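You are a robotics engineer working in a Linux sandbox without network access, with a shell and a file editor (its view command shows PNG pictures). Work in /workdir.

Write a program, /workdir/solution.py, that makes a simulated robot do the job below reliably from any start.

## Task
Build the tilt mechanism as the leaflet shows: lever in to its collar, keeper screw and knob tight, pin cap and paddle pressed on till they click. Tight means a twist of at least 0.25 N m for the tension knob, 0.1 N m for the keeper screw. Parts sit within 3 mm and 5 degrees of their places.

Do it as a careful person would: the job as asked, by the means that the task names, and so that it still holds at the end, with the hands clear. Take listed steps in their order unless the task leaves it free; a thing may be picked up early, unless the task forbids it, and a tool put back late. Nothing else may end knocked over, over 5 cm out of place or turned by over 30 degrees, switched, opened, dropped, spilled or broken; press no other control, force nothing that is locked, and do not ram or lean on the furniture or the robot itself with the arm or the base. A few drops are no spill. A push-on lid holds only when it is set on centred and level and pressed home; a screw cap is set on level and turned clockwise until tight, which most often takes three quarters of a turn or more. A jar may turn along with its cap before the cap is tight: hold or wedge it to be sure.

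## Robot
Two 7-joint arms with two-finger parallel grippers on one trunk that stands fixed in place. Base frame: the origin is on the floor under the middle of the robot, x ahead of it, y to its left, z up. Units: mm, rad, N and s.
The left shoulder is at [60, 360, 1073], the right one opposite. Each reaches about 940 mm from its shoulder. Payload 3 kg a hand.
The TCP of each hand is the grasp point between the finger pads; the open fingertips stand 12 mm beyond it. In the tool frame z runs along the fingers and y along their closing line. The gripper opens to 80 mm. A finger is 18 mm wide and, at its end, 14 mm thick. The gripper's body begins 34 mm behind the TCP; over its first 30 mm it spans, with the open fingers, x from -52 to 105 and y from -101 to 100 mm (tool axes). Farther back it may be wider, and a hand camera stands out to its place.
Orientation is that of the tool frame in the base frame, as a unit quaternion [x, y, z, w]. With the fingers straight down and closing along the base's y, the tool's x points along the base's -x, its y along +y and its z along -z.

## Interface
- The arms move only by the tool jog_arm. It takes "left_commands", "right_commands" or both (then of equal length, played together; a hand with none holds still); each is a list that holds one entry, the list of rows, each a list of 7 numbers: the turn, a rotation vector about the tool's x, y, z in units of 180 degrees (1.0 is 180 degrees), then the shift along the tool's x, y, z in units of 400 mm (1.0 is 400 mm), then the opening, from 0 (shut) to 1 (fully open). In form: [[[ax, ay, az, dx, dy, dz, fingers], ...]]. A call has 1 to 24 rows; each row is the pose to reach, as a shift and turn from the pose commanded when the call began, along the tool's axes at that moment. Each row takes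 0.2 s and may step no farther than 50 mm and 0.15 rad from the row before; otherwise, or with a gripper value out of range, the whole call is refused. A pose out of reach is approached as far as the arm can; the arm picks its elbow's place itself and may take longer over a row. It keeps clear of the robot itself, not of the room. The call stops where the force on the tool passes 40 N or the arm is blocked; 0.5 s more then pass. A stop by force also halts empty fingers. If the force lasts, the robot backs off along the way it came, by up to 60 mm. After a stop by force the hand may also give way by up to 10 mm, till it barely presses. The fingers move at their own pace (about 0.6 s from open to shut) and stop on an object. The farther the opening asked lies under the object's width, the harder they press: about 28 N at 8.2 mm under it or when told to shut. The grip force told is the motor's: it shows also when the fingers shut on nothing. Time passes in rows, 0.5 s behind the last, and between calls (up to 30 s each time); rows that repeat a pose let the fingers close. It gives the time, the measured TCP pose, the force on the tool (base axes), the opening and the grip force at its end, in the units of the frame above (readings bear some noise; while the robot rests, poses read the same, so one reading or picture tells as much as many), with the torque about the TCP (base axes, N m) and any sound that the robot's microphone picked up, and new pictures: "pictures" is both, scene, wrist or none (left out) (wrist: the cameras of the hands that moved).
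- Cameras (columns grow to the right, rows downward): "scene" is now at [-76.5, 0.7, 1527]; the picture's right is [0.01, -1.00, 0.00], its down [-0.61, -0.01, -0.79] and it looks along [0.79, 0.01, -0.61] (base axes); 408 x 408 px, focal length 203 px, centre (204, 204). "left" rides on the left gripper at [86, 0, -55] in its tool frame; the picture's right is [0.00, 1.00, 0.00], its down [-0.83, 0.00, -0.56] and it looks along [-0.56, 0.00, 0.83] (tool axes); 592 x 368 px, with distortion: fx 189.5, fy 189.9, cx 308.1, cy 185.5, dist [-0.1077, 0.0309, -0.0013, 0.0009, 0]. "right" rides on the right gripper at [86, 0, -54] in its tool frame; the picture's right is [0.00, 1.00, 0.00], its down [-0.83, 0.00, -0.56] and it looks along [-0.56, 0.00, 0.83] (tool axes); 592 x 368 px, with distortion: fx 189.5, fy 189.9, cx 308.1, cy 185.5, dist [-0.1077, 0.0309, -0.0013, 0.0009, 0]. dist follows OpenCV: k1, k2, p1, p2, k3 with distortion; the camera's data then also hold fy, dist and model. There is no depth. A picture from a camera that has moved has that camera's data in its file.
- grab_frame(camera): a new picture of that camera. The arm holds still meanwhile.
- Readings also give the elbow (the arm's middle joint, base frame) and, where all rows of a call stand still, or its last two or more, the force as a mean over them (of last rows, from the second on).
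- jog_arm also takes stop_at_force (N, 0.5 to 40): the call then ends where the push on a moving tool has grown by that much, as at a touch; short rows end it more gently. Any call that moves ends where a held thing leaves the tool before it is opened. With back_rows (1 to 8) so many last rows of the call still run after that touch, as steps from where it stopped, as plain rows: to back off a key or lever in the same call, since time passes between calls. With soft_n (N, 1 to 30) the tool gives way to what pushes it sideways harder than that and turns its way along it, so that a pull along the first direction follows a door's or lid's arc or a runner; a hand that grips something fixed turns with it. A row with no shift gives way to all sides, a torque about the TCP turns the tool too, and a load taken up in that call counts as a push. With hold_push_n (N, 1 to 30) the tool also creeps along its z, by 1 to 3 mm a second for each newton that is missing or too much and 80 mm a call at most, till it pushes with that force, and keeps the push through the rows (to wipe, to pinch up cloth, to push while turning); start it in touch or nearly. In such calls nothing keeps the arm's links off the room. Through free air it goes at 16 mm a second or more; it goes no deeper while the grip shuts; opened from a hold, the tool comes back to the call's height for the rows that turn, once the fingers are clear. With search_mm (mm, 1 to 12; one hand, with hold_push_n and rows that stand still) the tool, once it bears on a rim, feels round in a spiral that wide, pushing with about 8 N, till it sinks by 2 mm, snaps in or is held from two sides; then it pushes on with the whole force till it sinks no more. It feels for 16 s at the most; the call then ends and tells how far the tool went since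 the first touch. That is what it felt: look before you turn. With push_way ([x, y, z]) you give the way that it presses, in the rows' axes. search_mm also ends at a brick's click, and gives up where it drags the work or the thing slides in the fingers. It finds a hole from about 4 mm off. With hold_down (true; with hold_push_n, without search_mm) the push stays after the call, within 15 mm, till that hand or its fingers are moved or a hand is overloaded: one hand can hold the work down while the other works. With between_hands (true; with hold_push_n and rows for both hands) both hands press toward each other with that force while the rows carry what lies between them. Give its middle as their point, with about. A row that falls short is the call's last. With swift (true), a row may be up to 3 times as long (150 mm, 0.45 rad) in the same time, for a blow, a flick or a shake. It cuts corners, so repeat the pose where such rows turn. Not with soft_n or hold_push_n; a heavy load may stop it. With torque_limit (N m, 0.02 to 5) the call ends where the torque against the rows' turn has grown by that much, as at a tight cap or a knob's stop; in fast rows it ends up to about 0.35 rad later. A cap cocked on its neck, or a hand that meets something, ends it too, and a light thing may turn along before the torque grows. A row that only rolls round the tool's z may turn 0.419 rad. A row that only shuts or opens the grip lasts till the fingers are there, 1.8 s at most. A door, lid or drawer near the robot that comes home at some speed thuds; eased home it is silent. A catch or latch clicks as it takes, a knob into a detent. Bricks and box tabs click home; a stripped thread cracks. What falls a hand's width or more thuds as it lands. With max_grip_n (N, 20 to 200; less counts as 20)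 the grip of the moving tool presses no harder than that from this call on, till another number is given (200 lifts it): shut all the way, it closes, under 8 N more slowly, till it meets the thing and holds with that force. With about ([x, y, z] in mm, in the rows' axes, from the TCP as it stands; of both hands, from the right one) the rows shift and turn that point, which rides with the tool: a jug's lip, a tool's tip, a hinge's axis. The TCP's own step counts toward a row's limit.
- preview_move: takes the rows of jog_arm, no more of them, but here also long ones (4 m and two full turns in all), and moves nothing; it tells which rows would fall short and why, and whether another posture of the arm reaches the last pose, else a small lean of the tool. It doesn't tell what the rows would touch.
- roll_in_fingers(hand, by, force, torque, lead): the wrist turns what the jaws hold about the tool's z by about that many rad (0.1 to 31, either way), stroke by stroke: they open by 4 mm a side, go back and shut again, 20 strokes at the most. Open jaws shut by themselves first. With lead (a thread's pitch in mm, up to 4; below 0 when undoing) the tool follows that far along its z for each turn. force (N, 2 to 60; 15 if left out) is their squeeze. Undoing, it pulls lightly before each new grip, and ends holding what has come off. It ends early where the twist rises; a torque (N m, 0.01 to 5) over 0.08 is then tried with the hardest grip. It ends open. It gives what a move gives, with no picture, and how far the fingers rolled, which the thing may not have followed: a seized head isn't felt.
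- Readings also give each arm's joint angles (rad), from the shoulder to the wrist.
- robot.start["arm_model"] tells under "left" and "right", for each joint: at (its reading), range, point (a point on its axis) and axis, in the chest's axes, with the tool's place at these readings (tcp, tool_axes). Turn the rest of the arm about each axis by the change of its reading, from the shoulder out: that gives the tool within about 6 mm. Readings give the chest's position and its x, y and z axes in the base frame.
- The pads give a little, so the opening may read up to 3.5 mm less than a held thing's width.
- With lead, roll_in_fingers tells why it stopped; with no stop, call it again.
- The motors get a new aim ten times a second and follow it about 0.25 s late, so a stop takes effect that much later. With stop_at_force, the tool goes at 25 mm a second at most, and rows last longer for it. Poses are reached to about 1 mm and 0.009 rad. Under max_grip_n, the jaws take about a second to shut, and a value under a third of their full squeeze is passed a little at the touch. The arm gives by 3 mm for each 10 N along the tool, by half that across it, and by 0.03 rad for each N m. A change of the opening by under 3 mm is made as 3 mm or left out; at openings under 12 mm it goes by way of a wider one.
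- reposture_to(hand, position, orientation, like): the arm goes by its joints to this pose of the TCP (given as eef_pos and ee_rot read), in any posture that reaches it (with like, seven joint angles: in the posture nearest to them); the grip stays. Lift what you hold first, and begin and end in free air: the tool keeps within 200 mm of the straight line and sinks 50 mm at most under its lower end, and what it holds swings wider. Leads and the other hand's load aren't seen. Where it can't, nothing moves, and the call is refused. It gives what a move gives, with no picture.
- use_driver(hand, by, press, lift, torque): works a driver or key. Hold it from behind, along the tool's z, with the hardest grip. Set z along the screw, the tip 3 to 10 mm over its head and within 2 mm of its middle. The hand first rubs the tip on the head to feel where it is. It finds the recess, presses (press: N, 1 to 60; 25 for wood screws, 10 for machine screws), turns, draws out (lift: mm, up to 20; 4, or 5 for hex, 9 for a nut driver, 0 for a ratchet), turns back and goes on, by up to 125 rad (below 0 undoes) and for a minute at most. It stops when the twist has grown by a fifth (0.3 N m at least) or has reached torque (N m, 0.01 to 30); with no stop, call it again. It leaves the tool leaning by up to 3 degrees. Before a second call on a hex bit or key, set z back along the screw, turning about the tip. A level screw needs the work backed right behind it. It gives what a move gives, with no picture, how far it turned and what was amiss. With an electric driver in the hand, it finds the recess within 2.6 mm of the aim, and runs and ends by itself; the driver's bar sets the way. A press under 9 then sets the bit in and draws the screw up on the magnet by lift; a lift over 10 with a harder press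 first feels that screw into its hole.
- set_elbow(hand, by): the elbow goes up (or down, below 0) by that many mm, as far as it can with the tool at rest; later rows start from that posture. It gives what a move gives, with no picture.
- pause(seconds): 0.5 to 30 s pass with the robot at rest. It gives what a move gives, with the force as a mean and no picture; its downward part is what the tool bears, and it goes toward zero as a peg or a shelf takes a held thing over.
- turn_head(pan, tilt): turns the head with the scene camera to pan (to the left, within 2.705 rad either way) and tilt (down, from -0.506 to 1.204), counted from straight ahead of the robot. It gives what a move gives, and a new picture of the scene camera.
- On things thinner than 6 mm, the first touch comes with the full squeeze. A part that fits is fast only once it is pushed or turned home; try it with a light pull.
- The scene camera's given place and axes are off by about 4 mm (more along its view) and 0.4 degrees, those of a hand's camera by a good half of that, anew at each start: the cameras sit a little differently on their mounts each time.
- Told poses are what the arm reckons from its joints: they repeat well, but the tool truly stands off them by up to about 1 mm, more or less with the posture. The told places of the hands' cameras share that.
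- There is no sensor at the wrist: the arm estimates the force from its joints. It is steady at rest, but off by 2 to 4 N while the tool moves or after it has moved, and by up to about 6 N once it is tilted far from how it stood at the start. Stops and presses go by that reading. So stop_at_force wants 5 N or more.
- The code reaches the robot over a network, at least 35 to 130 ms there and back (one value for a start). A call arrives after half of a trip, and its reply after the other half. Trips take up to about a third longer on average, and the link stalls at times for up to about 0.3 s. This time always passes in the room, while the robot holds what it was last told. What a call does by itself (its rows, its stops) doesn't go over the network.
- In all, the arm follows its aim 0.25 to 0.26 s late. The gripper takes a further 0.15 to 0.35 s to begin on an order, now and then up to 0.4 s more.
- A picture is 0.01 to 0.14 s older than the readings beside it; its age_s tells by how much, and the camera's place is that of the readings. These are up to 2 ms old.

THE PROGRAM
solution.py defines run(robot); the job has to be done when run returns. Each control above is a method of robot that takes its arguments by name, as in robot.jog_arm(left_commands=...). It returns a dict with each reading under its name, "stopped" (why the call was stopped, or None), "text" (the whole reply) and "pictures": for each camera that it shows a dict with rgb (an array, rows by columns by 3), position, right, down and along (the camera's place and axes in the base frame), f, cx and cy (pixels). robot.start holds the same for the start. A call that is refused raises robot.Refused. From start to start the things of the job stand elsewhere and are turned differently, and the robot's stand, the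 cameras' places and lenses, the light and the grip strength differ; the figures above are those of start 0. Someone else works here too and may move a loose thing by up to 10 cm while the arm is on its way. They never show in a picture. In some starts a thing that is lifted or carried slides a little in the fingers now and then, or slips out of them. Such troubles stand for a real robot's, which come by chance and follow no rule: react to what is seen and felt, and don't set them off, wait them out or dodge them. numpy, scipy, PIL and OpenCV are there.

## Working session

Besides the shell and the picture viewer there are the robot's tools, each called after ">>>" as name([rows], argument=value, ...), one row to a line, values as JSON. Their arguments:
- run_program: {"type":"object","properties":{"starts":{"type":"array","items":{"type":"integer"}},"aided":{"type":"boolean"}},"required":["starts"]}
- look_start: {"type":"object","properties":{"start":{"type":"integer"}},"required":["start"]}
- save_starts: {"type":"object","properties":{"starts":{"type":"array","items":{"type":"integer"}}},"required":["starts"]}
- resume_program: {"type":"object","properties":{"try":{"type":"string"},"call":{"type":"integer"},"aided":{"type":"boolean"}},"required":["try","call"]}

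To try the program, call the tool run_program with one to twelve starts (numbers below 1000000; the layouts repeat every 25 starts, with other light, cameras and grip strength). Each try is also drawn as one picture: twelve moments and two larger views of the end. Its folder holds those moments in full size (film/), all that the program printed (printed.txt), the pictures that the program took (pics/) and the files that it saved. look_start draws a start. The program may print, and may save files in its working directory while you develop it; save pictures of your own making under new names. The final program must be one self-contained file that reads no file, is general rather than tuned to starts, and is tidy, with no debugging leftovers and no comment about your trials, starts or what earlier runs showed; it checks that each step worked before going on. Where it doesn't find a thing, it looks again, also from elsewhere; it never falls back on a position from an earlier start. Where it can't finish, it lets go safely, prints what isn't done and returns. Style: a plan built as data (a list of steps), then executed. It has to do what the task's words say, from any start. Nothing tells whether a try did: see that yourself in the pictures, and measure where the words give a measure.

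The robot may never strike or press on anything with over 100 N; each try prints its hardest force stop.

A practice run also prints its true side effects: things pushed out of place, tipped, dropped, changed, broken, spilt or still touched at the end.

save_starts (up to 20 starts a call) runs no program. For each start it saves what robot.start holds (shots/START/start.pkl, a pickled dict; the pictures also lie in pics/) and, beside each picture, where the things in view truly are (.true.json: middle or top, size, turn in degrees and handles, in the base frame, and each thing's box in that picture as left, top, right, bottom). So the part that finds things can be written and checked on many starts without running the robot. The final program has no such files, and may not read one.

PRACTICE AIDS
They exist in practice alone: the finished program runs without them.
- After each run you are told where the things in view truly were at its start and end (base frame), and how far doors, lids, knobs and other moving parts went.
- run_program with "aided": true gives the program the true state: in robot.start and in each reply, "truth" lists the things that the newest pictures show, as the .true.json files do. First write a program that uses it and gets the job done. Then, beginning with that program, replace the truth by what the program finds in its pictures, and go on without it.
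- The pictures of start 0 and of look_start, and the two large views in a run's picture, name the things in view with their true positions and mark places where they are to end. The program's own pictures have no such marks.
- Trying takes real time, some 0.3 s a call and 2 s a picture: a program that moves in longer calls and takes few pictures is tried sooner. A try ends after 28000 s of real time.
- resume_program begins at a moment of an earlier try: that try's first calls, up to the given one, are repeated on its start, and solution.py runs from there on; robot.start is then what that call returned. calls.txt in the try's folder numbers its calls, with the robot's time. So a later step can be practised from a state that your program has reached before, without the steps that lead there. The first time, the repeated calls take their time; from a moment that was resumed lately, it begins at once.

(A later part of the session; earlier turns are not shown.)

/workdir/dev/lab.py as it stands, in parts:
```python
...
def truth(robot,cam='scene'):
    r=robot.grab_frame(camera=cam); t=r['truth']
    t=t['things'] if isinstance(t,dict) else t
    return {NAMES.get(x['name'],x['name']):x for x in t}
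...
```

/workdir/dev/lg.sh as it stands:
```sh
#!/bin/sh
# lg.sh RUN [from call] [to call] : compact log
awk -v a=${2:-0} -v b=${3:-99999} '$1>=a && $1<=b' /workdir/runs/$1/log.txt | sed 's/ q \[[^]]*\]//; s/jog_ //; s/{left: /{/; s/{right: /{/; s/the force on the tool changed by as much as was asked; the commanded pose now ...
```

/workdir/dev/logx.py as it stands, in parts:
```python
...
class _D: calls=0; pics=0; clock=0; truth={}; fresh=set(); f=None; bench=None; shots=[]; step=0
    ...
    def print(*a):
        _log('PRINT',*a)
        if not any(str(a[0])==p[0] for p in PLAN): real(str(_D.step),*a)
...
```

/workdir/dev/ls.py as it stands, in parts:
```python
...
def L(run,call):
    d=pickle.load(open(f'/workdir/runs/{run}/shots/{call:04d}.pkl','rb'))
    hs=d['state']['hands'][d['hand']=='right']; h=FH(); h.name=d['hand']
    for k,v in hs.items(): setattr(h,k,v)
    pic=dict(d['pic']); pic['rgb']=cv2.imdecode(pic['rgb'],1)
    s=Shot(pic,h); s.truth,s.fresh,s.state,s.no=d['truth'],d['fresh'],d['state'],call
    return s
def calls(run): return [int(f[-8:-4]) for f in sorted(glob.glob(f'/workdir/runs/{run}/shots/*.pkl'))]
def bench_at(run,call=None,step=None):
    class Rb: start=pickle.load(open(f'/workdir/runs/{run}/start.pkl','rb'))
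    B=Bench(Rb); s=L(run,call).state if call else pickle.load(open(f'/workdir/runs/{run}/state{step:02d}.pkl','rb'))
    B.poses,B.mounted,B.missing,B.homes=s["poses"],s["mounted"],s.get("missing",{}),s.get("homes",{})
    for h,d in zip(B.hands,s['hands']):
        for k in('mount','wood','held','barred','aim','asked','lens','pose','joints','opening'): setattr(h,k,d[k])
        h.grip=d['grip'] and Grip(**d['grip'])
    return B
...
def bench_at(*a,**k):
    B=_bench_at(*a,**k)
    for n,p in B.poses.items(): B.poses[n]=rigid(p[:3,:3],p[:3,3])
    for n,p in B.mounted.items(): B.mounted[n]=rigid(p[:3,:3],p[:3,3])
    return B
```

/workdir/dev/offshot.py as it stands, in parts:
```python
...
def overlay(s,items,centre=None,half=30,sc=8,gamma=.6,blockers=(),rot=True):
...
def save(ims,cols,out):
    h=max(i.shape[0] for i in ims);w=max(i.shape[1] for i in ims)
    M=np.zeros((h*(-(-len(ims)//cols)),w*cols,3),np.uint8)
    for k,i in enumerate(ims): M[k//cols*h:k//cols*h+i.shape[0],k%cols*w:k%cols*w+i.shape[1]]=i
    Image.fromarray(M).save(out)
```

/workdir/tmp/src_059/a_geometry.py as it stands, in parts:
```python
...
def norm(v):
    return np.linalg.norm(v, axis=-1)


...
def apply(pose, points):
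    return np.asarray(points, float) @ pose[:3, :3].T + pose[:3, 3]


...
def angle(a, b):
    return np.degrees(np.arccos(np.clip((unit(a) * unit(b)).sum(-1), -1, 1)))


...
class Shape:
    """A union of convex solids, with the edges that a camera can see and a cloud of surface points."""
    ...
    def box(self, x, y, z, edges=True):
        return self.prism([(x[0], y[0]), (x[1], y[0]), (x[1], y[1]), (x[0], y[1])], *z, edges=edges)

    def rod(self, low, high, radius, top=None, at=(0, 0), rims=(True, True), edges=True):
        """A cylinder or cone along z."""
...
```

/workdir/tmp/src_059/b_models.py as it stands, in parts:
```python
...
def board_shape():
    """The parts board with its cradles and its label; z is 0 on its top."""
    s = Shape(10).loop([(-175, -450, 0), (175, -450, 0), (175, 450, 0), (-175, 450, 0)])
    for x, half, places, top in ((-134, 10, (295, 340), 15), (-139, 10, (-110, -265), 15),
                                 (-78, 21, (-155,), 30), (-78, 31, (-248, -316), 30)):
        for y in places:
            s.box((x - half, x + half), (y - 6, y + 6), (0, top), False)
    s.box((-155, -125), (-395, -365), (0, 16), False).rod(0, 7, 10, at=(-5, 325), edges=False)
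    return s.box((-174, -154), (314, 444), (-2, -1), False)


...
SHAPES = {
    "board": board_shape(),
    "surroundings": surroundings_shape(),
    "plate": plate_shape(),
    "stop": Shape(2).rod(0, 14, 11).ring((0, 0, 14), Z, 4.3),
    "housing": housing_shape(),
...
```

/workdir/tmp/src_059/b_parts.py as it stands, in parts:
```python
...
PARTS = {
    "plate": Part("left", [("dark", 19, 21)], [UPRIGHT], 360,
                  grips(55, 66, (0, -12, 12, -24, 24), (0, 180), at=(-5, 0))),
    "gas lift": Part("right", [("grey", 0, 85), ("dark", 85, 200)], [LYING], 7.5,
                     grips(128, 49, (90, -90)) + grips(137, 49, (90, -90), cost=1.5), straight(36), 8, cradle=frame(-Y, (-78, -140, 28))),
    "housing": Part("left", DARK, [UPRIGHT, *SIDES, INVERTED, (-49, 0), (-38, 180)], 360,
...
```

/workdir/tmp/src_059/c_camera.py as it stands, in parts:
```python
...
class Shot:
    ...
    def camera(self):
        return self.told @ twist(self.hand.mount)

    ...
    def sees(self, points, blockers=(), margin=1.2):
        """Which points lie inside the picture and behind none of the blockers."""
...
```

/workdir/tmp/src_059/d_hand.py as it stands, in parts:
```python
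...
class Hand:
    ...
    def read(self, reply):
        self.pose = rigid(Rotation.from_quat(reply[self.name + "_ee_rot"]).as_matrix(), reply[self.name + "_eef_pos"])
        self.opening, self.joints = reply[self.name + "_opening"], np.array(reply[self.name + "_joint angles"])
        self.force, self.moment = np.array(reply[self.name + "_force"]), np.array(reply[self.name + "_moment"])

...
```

```bash
cd /workdir; cat > dev/ev.sh <<'E'
#!/bin/sh
# ev.sh RUN PATTERN [width] : main events from the first line that matches
grep -a "TROUBLE\|CONFIRM\|PICK\|FIT refit\|DROPPED\|INSERTED\|SEAT \|LOAD\|EXAM\|SEARCH" /workdir/runs/$1/log.txt | sed -n "/$2/,\$p" | sed 's/: stopped in row.*held thing.*measured one/ LOST/; s/-0\.0,/0,/g; s/0\.0,/0,/g; s/, /,/g; s/  */ /g; s/ cpu.*//' | cut -c1-${3:-150}
E
sh dev/ev.sh 059_start67 "DROPPED sleeve"; echo; sh dev/ev.sh 059_start82 "DROPPED keeper"
```

```text
 359 727.3 DROPPED sleeve [622.0,462.9,887.3]
 359 727.3 TROUBLE DROP sleeve mount>bring>fetch>pick
 368 744.3 EXAM sleeve sup 0.01 n 222 err[-63.2,43.4,2.1] tilt 90
 368 744.3 SEARCH sleeve 0.06 err[-17.5,-0.6,-4.5] tilt 90 | 0.02 err[-80.4,13.9,-4.2] tilt 90
 368 744.3 CONFIRM sleeve False z 
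 372 750.0 SEARCH sleeve 0.48 err[0.4,-0.9,0.0] tilt 90
 377 756.7 EXAM sleeve sup 0.52 n 165 err[-0.1,-0.6,-0.1] tilt 90
 377 756.7 CONFIRM sleeve True err[-0.1,-0.6,-0.0] tilt 90 z [0.25,0.97,0.0]
 377 756.7 PICK sleeve left grip S w 37 lean 0 cost 10.3 to [692.5,502.9,763.0]
 380 765.4 FIT refit sleeve shots [380] sup 0.52 n 69 moved [0.6,-0.1,0.0] turned [0,0,0.4] err[0.5,-0.6,0.0] tilt 90
 385 775.6 TROUBLE the left hand did not get hold of the sleeve mount>bring>fetch>pick>pick>pick
 393 788.6 EXAM sleeve sup 0.46 n 134 err[-0.6,-1.0,0.3] tilt 90
 393 788.6 CONFIRM sleeve True err[-0.6,-1.0,-0.0] tilt 90 z [0.21,0.98,0.0]
 393 788.6 PICK sleeve left grip S w 39 lean 15 cost 10.7 to [692.5,502.9,763.0]
 396 798.0 FIT refit sleeve shots [396] sup 0.53 n 72 moved [1.1,0.5,0.0] turned [0,0,-1.3] err[0.6,-0.5,0.0] tilt 90
 401 808.0 TROUBLE the left hand did not get hold of the sleeve mount>bring>fetch>pick>pick>pick
 409 820.9 EXAM sleeve sup 0.19 n 174 err[-0.6,3.2,3.6] tilt 90
 409 820.9 SEARCH sleeve 0.40 err[-0.6,-0.7,0.6] tilt 90 | 0.05 err[18.9,-2.4,-3.5] tilt 90
 411 826.6 EXAM sleeve sup 0.53 n 277 err[-0.5,-0.7,0.3] tilt 90
 411 826.6 EXAM sleeve sup 0.08 n 244 err[20.5,-2.9,-3.5] tilt 90
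 411 826.6 CONFIRM sleeve True err[-0.5,-0.7,1.0] tilt 90 z [-0.28,-0.96,0.0]
 411 826.6 PICK sleeve left grip S w 38 lean 30 cost 11.1 to [692.5,502.9,763.0]
 415 836.9 FIT refit sleeve shots [415] sup 0.54 n 40 moved [-0.7,0.4,-0.0] turned [0,0,0.0] err[-1.2,-0.4,1.0] tilt 90
 420 847.1 TROUBLE the left hand did not get hold of the sleeve mount>bring>fetch>pick>pick>pick
 430 864.4 EXAM sleeve sup 0.05 n 230 err[4.0,2.7,5.0] tilt 0
 430 864.4 SEARCH sleeve 0.60 err[-0.6,-0.7,0.3] tilt 0 | 0.09 err[6.0,18.4,5.8] tilt 0 | 0.06 err[23.3,-1.6,0.6] tilt 0
 432 869.8 EXAM sleeve sup 0.41 n 346 err[43.5,40.3,0.2] tilt 0
 432 869.8 EXAM sleeve sup 0.06 n 361 err[49.6,58.4,7.7] tilt 0
 432 869.8 CONFIRM sleeve True err[43.5,40.3,0.5] tilt 0 z [0,0,1.0]
 432 869.8 PICK sleeve left grip 0 w 46 lean 0 cost 0.7 to [772.4,33.0,774.1]
 435 874.7 FIT refit sleeve shots [435] sup 0.02 n 117 moved [-0.2,-1.0,-0.0] turned [0,0,-0.0] err[43.3,39.3,0.5] tilt 0
 435 874.7 TROUBLE the sleeve is no longer where it was mount>bring>fetch>pick>pick>pick

 581 1268.3 DROPPED keeper [658.7,-374.9,876.4]
 581 1268.3 TROUBLE DROP keeper mount>bring>fetch>pick
 590 1285.5 EXAM keeper sup 0.01 n 470 err[3.4,33.4,22.0] dyaw -135.2 tilt 90
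 590 1285.5 SEARCH keeper 0.28 err[0.2,-0.2,-0.2] dyaw -151.4 tilt 90 | 0.19 err[-33.4,8.9,8.5] dyaw 28.7 tilt 90 | 0.19 err[-23.8,-9.0,8.0] dyaw 118.
 593 1297.0 EXAM keeper sup 0.33 n 726 err[0.4,-0.1,-0.3] dyaw -151.4 tilt 90
 593 1297.0 EXAM keeper sup 0.21 n 641 err[-33.9,8.2,8.6] dyaw 29.2 tilt 90
 593 1297.0 EXAM keeper sup 0.16 n 572 err[-33.5,8.8,8.6] dyaw 28.2 tilt 90
 593 1297.0 CONFIRM keeper True err[0.4,-0.1,-0.4] dyaw -151.4 tilt 90 z [-0.57,-0.82,0.0]
 593 1297.0 PICK keeper right grip 293 w 25 lean 15 cost 13.0 to [669.9,-520.6,740.0]
 596 1309.9 FIT refit keeper shots [596] sup 0.44 n 213 moved [-0.8,-0.6,0.0] turned [0,0,-0.3] err[-0.4,-0.7,-0.4] dyaw -151.7 tilt 90
 599 1316.6 TROUBLE the right hand did not get hold of the keeper mount>bring>fetch>pick>pick>pick
 608 1334.4 EXAM keeper sup 0.33 n 477 err[0.5,-0.5,-0.6] dyaw -150.6 tilt 90
 608 1334.4 SEARCH keeper 0.25 err[0.7,-0.2,-0.3] dyaw -150.4 tilt 90 | 0.12 err[-21.8,14.9,-0.4] dyaw 30.0 tilt 90
 611 1343.8 EXAM keeper sup 0.33 n 710 err[0.5,-0.5,-0.9] dyaw -151.0 tilt 90
 611 1343.8 EXAM keeper sup 0.36 n 747 err[1.1,-0.2,-0.2] dyaw -150.3 tilt 90
 611 1343.8 EXAM keeper sup 0.31 n 651 err[-21.4,14.5,-1.3] dyaw 30.0 tilt 90
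 611 1343.8 CONFIRM keeper True err[1.1,-0.2,0.7] dyaw -150.1 tilt 90 z [-0.55,-0.84,-0.0]
 611 1343.8 PICK keeper right grip 318 w 25 lean 2 cost 15.0 to [669.9,-520.6,740.0]
 614 1354.5 FIT refit keeper shots [614] sup 0.39 n 219 moved [-1.5,-0.8,0.0] turned [0,0,-1.2] err[-0.4,-1.0,0.7] dyaw -151.4 tilt 90
 617 1361.1 TROUBLE the right hand did not get hold of the keeper mount>bring>fetch>pick>pick>pick
 626 1379.4 EXAM keeper sup 0.39 n 512 err[1.0,-0.3,0.2] dyaw -150.7 tilt 90
 626 1379.4 SEARCH keeper 0.27 err[0.3,-0.3,-0.9] dyaw -151.7 tilt 90 | 0.12 err[-22.0,15.2,-0.6] dyaw 28.6 tilt 90
 629 1385.4 EXAM keeper sup 0.35 n 747 err[1.0,-0.4,-0.2] dyaw -150.6 tilt 90
 629 1385.4 EXAM keeper sup 0.31 n 622 err[-22.1,15.0,-0.7] dyaw 28.5 tilt 90
 629 1385.4 CONFIRM keeper True err[1.0,-0.4,0.8] dyaw -150.6 tilt 90 z [-0.55,-0.83,-0.0]
 629 1385.4 PICK keeper right grip 293 w 25 lean 15 cost 16.0 to [669.9,-520.6,740.0]
 632 1395.9 FIT refit keeper shots [632] sup 0.38 n 213 moved [-1.3,-0.8,-0.0] turned [0,0,-0.8] err[-0.3,-1.2,0.8] dyaw -151.4 tilt 90
 635 1402.6 TROUBLE the right hand did not get hold of the keeper mount>bring>fetch>pick>pick>pick
 644 1421.1 EXAM keeper sup 0.38 n 512 err[1.0,-0.1,0.4] dyaw -150.6 tilt 90
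 644 1421.1 SEARCH keeper 0.25 err[0.8,0.1,-0.5] dyaw -150.5 tilt 90 | 0.12 err[-21.9,15.3,-0.2] dyaw 29.0 tilt 90 | 0.08 err[-23.9,-17.1,14.9] dyaw 1
 649 1426.9 EXAM keeper sup 0.35 n 747 err[1.0,-0.3,-0.1] dyaw -150.6 tilt 90
 649 1426.9 EXAM keeper sup 0.29 n 622 err[-22.1,15.1,-0.4] dyaw 28.6 tilt 90
 649 1426.9 CONFIRM keeper True err[1.0,-0.3,0.8] dyaw -150.6 tilt 90 z [-0.55,-0.83,-0.0]
 649 1426.9 PICK keeper right grip 318 w 25 lean 3 cost 18.0 to [669.9,-520.6,740.0]
 652 1437.2 FIT refit keeper shots [652] sup 0.42 n 219 moved [-1.3,-0.8,0.0] turned [0,0,-1.1] err[-0.3,-1.0,0.8] dyaw -151.7 tilt 90
 655 1443.8 TROUBLE the right hand did not get hold of the keeper mount>bring>fetch>pick>pick>pick
```

```bash
cd /workdir; export OMP_NUM_THREADS=1; W=150 sh dev/lg.sh 059_start67 381 384;  W=150 sh dev/lg.sh 059_start67 397 400; W=150 sh dev/lg.sh 059_start67 416 419;  W=150 sh dev/lg.sh 059_start82 597 598; W=150 sh dev/lg.sh 059_start82 615 616; cat > /tmp/a.py <<'E'
exec(open('/workdir/dev/ls.py').read())
ims=[]
for R,cs,n in (('059_start67',(377,380,428,430,432,435),'sleeve'),('059_start82',(590,593,596),'keeper')):
  for c in cs:
    s=L(R,c); t=s.truth[n]; print(R,c,t)
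    B=bench_at(R,min(x for x in calls(R) if x>=c and n in L(R,x).state['poses']))
    ims.append(overlay(s,[(SHAPES[n],B.poses[n])],t['centre'],half=75,sc=3))
save(ims,3,'/tmp/o.png')
E
python3 /tmp/a.py
```

```text
381 767.9 l {9,saf: 6} p [686.7,416.6,789.9] z [0,0.01,-1.0] F [-1.0,0.4,0.7] op 49.0 pick>pick>feel
382 769.4 l {5,saf: 6} p [686.3,417.0,780.6] z [0,0.01,-1.0] F [-0.7,0.7,0.7] op 49.0 pick>pick>feel
383 771.2 l {3} p [686.3,416.6,781.0] z [0,0,-1.0] F [-0.1,0.8,0.2] op 10.3 pick>pick>fingers
384 773.0 l {3} p [686.3,416.6,781.0] z [0,0,-1.0] F [0.1,0.8,0.1] op 49.4 pick>pick>fingers
397 800.5 l {9,saf: 6} p [686.8,422.5,789.2] z [0.25,-0.06,-0.97] F [-1.5,0.4,0.7] op 51.0 pick>pick>feel
398 801.9 l {4,saf: 6} p [687.0,421.8,781.1] z [0.25,-0.06,-0.97] F [-1.1,0.5,0.7] op 51.0 pick>pick>feel
399 803.8 l {3} p [687.0,421.8,781.1] z [0.25,-0.06,-0.97] F [-1.0,0.5,0.7] op 10.5 pick>pick>fingers
400 805.4 l {3} p [687.0,421.8,781.1] z [0.25,-0.06,-0.97] F [-0.9,0.5,0.8] op 51.4 pick>pick>fingers
416 839.6 l {10,saf: 6} p [681.3,416.7,788.3] z [0.48,-0.14,-0.87] F [-1.0,0.3,0.4] op 49.9 pick>pick>feel
417 841.0 l {4,saf: 6} p [681.5,417.2,780.8] z [0.48,-0.14,-0.87] F [-1.2,0.5,0.4] op 49.9 pick>pick>feel
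418 842.8 l {3} p [681.4,417.2,780.7] z [0.48,-0.14,-0.87] F [-1.1,0.5,0.5] op 7.9 pick>pick>fingers
419 844.6 l {3} p [681.5,417.2,780.7] z [0.48,-0.14,-0.87] F [-1.2,0.6,0.3] op 50.2 pick>pick>fingers
597 1312.8 r {10,saf: 6} p [650.8,-425.9,775.9] z [0.15,0.21,-0.97] F [-1.8,-1.8,0.5] op 32.8 STOP:row 10: TOUCH pick>pick>feel
598 1314.1 r {6,saf: 6} p [650.9,-426.0,775.9] z [0.15,0.21,-0.97] F [-1.5,-1.8,0.7] op 32.8 STOP:row 3: TOUCH pick>pick>feel
615 1357.4 r {10,saf: 6} p [649.2,-426.8,777.4] z [0.03,-0.02,-1.0] F [-1.8,-1.3,2.2] op 32.4 STOP:row 10: TOUCH pick>pick>feel
616 1358.5 r {6,saf: 6} p [649.1,-426.9,777.4] z [0.03,-0.02,-1.0] F [-1.8,-1.8,1.9] op 32.4 STOP:row 3: TOUCH pick>pick>feel
059_start67 377 {'name': 'spring sleeve', 'centre': [686.0, 417.0, 772.0], 'size': [46.0, 46.0, 37.0], 'yaw': -14.0, 'tilt': 90, 'foot_top_z': [741.0, 803.0]}
059_start67 380 {'name': 'spring sleeve', 'centre': [686.0, 417.0, 772.0], 'size': [46.0, 46.0, 37.0], 'yaw': -14.0, 'tilt': 90, 'foot_top_z': [741.0, 803.0]}
059_start67 428 {'name': 'spring sleeve', 'centre': [681.0, 412.0, 767.0], 'size': [46.0, 46.0, 37.0], 'yaw': -2.0, 'tilt': 0, 'foot_top_z': [749.0, 786.0]}
059_start67 430 {'name': 'spring sleeve', 'centre': [681.0, 412.0, 767.0], 'size': [46.0, 46.0, 37.0], 'yaw': -2.0, 'tilt': 0, 'foot_top_z': [749.0, 786.0]}
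059_start67 432 {'name': 'spring sleeve', 'centre': [637.0, 371.0, 767.0], 'size': [46.0, 46.0, 37.0], 'yaw': -1.0, 'tilt': 0, 'foot_top_z': [749.0, 786.0]}
059_start67 435 {'name': 'spring sleeve', 'centre': [637.0, 371.0, 767.0], 'size': [46.0, 46.0, 37.0], 'yaw': -1.0, 'tilt': 0, 'foot_top_z': [749.0, 786.0]}
059_start82 590 {'name': 'lever keeper', 'centre': [671.0, -420.0, 757.0], 'size': [15.0, 52.0, 40.0], 'yaw': -153.0, 'tilt': 90, 'foot_top_z': [749.0, 764.0]}
059_start82 593 {'name': 'lever keeper', 'centre': [671.0, -420.0, 757.0], 'size': [15.0, 52.0, 40.0], 'yaw': -153.0, 'tilt': 90, 'foot_top_z': [749.0, 764.0]}
059_start82 596 {'name': 'lever keeper', 'centre': [671.0, -420.0, 757.0], 'size': [15.0, 52.0, 40.0], 'yaw': -153.0, 'tilt': 90, 'foot_top_z': [749.0, 764.0]}
```

View /tmp/o.png

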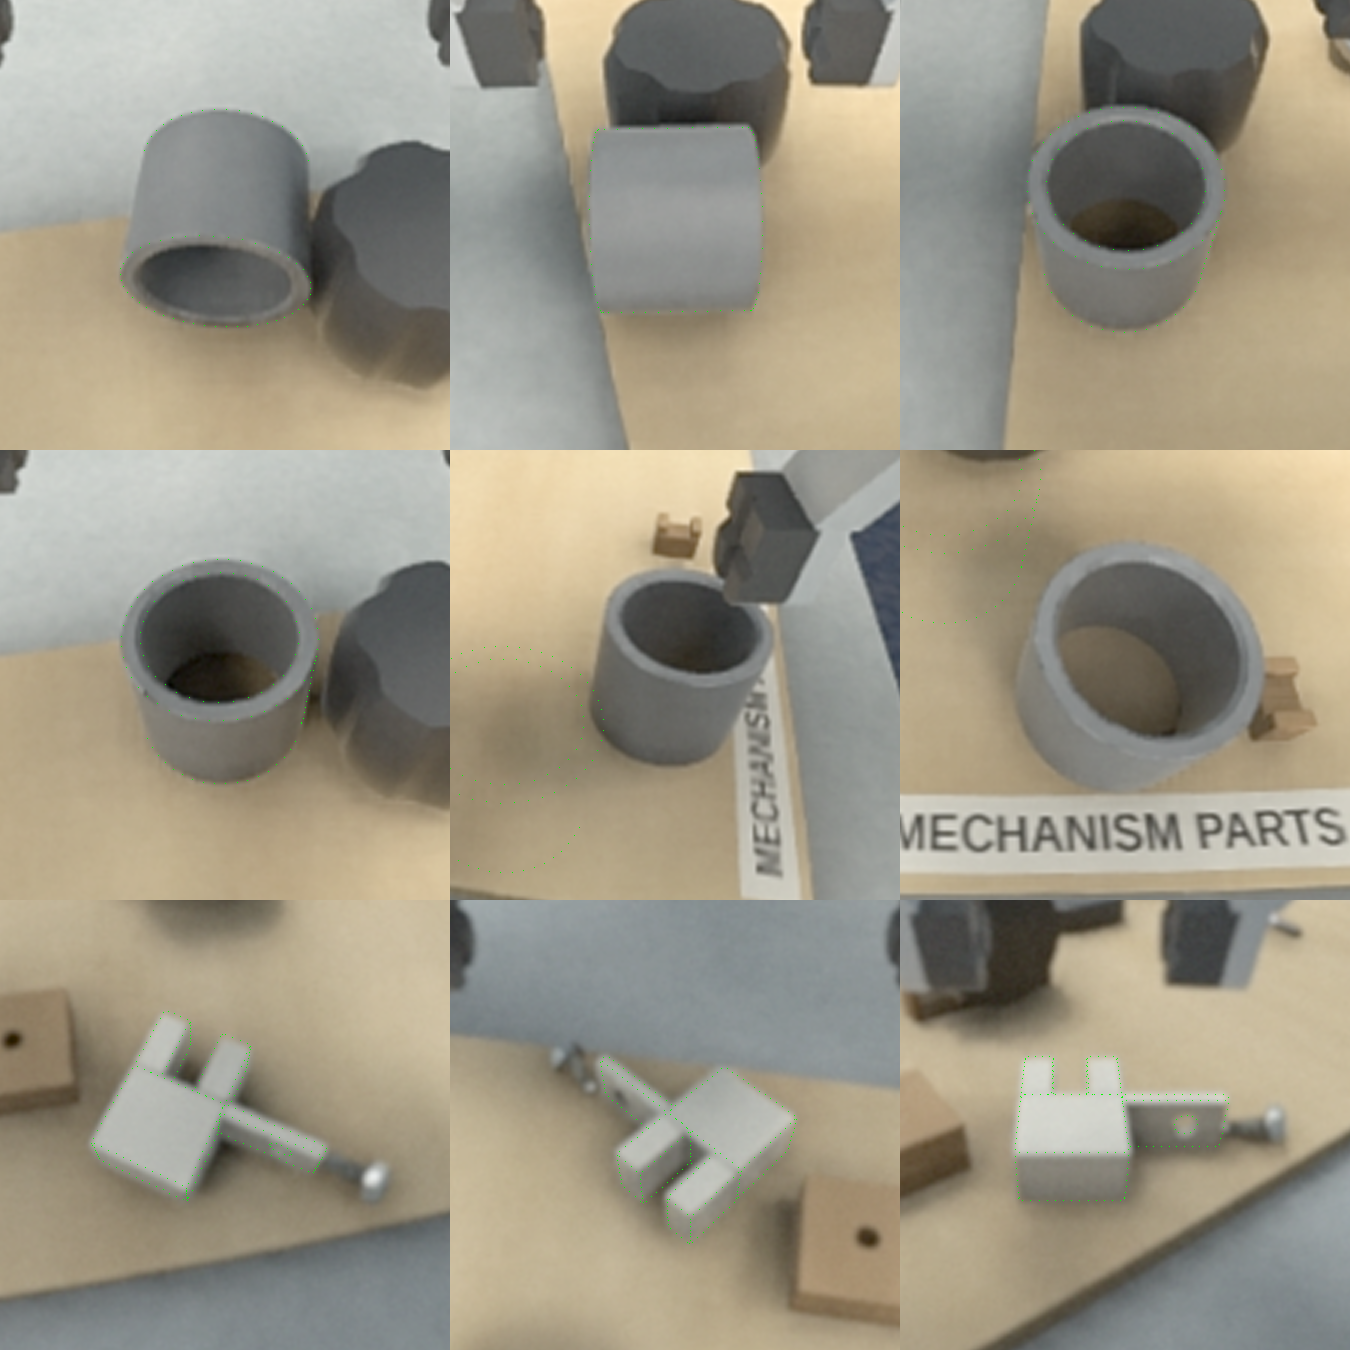

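```bash
cd /workdir; export OMP_NUM_THREADS=1; cat > /tmp/a.py <<'E'
exec(open('/workdir/dev/ls.py').read())
ims=[]
R='059_start82'
blk=Shape(2).box((-155,-125),(-395,-365),(0,16))
for R,c in [(R,590),(R,593),(R,588),(R,608),('058_start61',398),('058_start61',417)]:
    c=min(calls(R),key=lambda x:abs(x-c)); s=L(R,c); b=s.state['poses']['board']
    ims.append(overlay(s,[(blk,b)],apply(b,(-140,-380,8)),half=50,sc=4))
save(ims,3,'/tmp/o.png')
E
python3 /tmp/a.py
```

```text
(no output)
```

View /tmp/o.png

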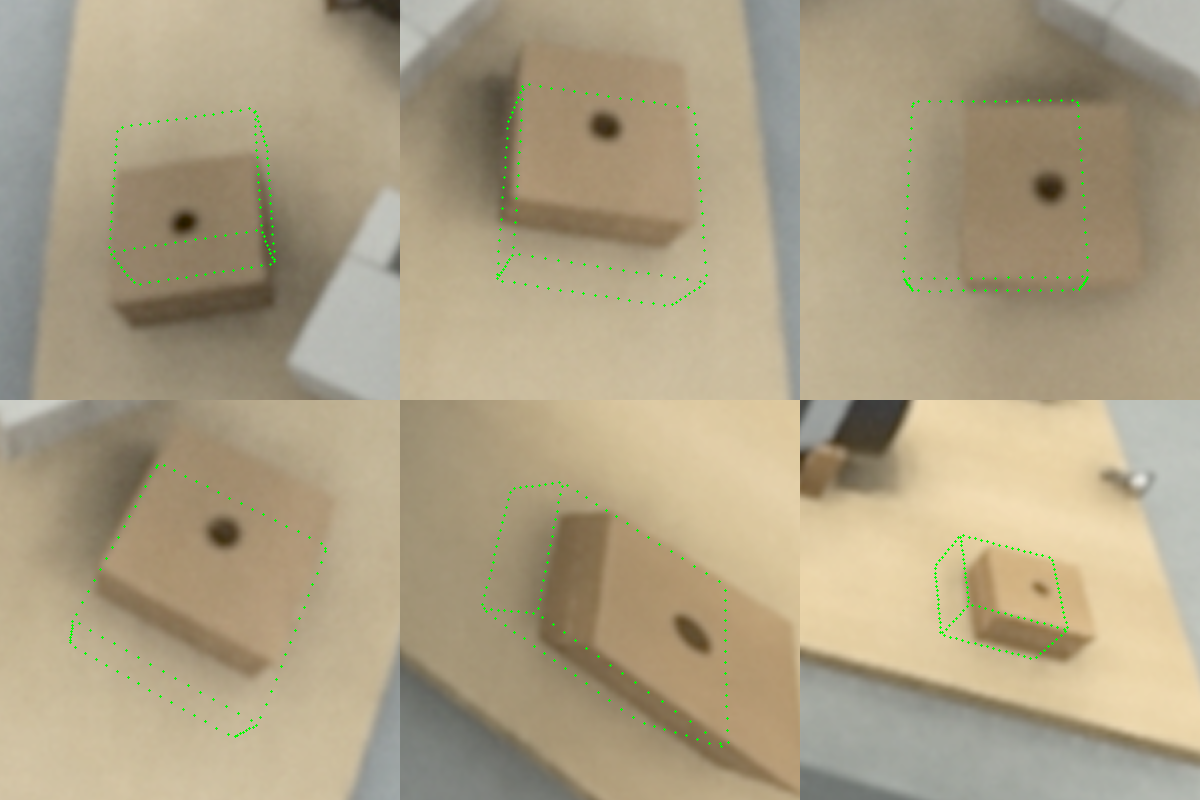

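```bash
cd /workdir; export OMP_NUM_THREADS=1; sed -i 's/s.box((-155, -125), (-395, -365), (0, 16), False)/s.box((-155, -125), (-405, -375), (0, 16), False)/' src/b_models.py; cat > /tmp/a.py <<'E'
exec(open('/workdir/dev/ls.py').read())
ims=[]
items=[(-134,10,295,15),(-134,10,340,15),(-139,10,-110,15),(-139,10,-265,15),(-78,21,-155,30),(-78,31,-248,30),(-78,31,-316,30)]
shapes=[(Shape(1.5).box((x-h,x+h),(y-6,y+6),(0,t)),(x,y,t/2),{295:'pin',340:'pin',-110:'lever',-265:'lever'}.get(y,'gas lift')) for x,h,y,t in items]+[(Shape(1.5).rod(0,7,10,at=(-5,325)),(-5,325,4),'washer')]
pool=[L(R,c) for R in('059_start77','059_start78','058_start64') for c in calls(R)[30:]]
for sh,c,n in shapes:
    cand=[]
    for s in pool:
        b=s.state['poses']['board']; p=apply(b,c); t=s.truth.get(n)
        if t is None or norm(np.array(t['centre'][:2])-apply(b@PARTS[n].cradle,SHAPES[n].middle)[:2])<70: continue
        if not s.sees(p[None]+np.array([[0,0,0],[30,0,0],[-30,0,0],[0,30,0],[0,-30,0]]),[]).all(): continue
        cand.append((norm(s.camera[:3,3]-p),id(s),s))
    cand.sort(); pick_=[cand[0][2]]+[next(s for _,_,s in cand if angle(s.camera[:3,2],cand[0][2].camera[:3,2])>35)]
    for s in pick_:
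        b=s.state['poses']['board']; ims.append(overlay(s,[(sh,b)],apply(b,c),half=40,sc=4))
save(ims,4,'/tmp/o.png')
E
python3 /tmp/a.py
```

```text
(no output)
```

View /tmp/o.png

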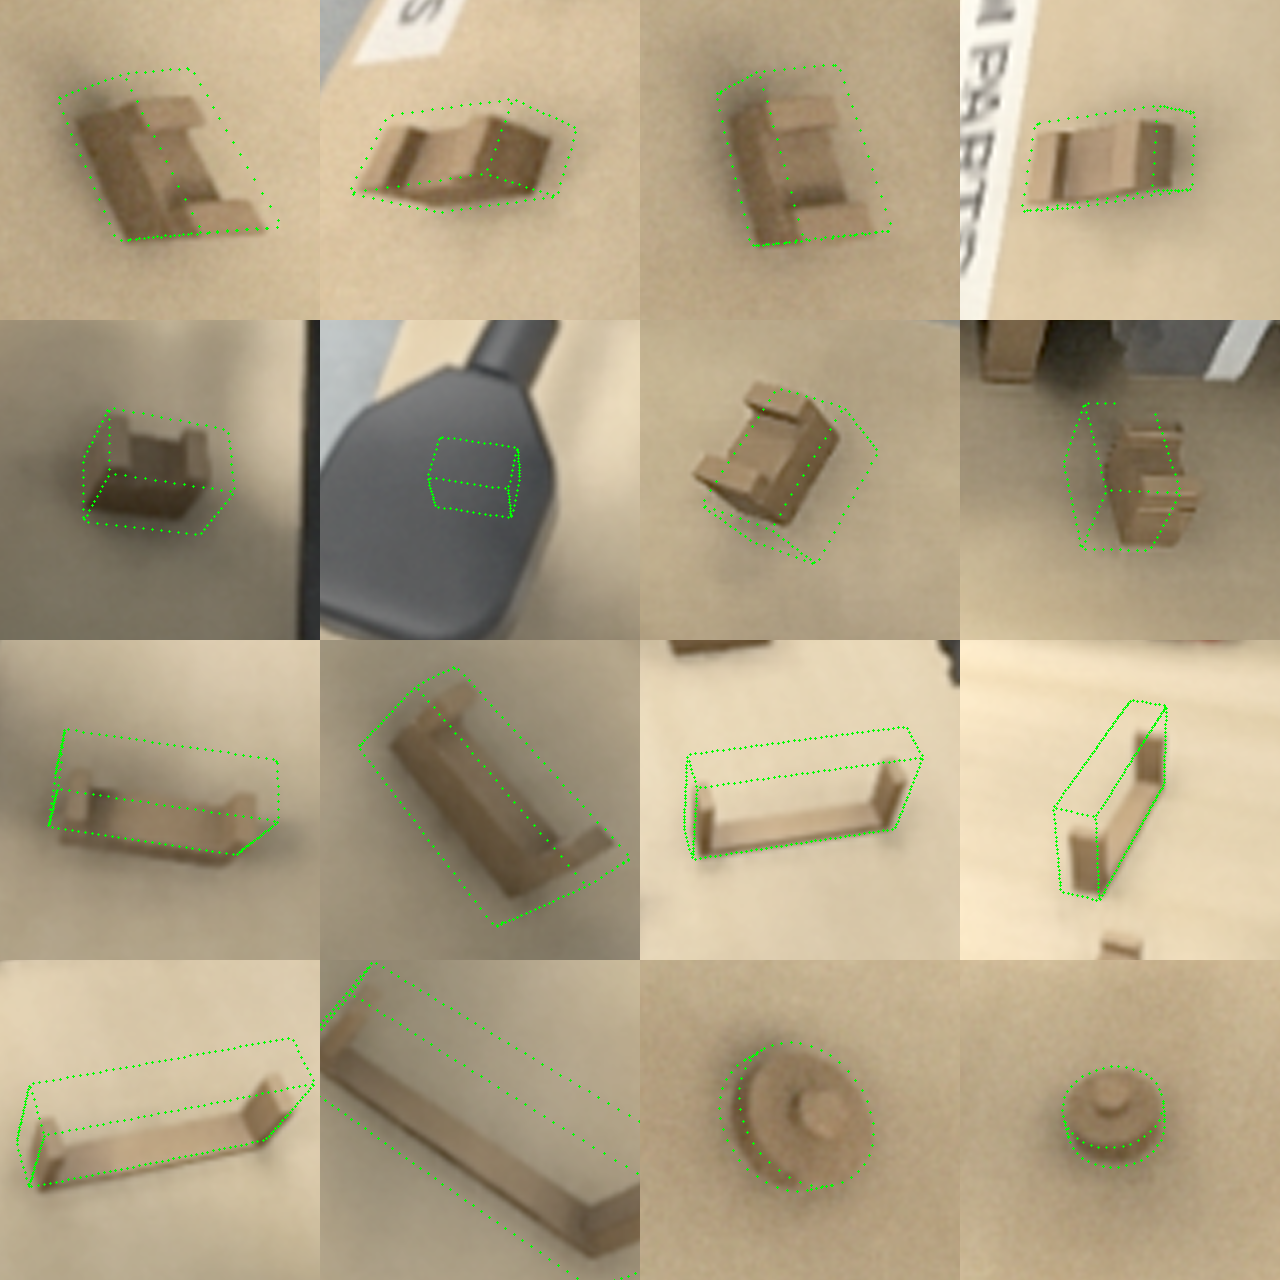

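```bash
cd /workdir; ls; wc -l src/*.py; ls dev; cat /tmp/p1.py
```

```text
__pycache__
dev
pics
runs
shots
solution.py
src
start0
tmp
   245 src/a_geometry.py
   123 src/b_models.py
   151 src/b_parts.py
   184 src/c_camera.py
   239 src/c_camera2.py
   228 src/d_hand.py
   184 src/e_bench.py
   234 src/f_sight.py
   267 src/g_moves.py
   506 src/h_steps.py
  2361 total
base.py
build.sh
camlib.py
cf.py
col1.py
conf.py
d1.py
d2.py
dl.sh
drop.py
dry.py
dry2.py
dryall.sh
ev.sh
ev_knob.py
ev_plate.py
exp1.py
exp10.py
exp11.py
exp12.py
exp2.py
exp3.py
exp4.py
exp5.py
exp6.py
exp7.py
exp8.py
exp9.py
explib.py
fitlib.py
k1.py
k2.py
k3.py
k4.py
k5.py
k6.py
kin.py
lab.py
lab_cap.py
lab_cap2.py
lab_drv.py
lab_push.py
lab_rock.py
ld.py
lg.sh
logx.py
ls.py
m_fing.py
m_parts.py
m_plate.py
mc.py
mont.py
off.py
offshot.py
res.py
rests.py
s1.py
s10.py
s11.py
s12.py
s13.py
s2.py
s3.py
s4.py
s5.py
s6.py
s7.py
s8.py
s9.py
short.sh
side.py
slips.py
sr.py
sr2.py
surv.py
sv.py
t1.py
t2.py
t3.py
t4.py
t5.py
t6.py
t7.py
t8.py
table.py
tipdata.py
tr.py
view.py
import re
def sub(f,a,b,n=1):
    p='/workdir/src/'+f; s=open(p).read()
    assert s.count(a)>=1,(f,a)
    assert n==0 or s.count(a)==n,(f,a,s.count(a))
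    open(p,'w').write(s.replace(a,b))
```

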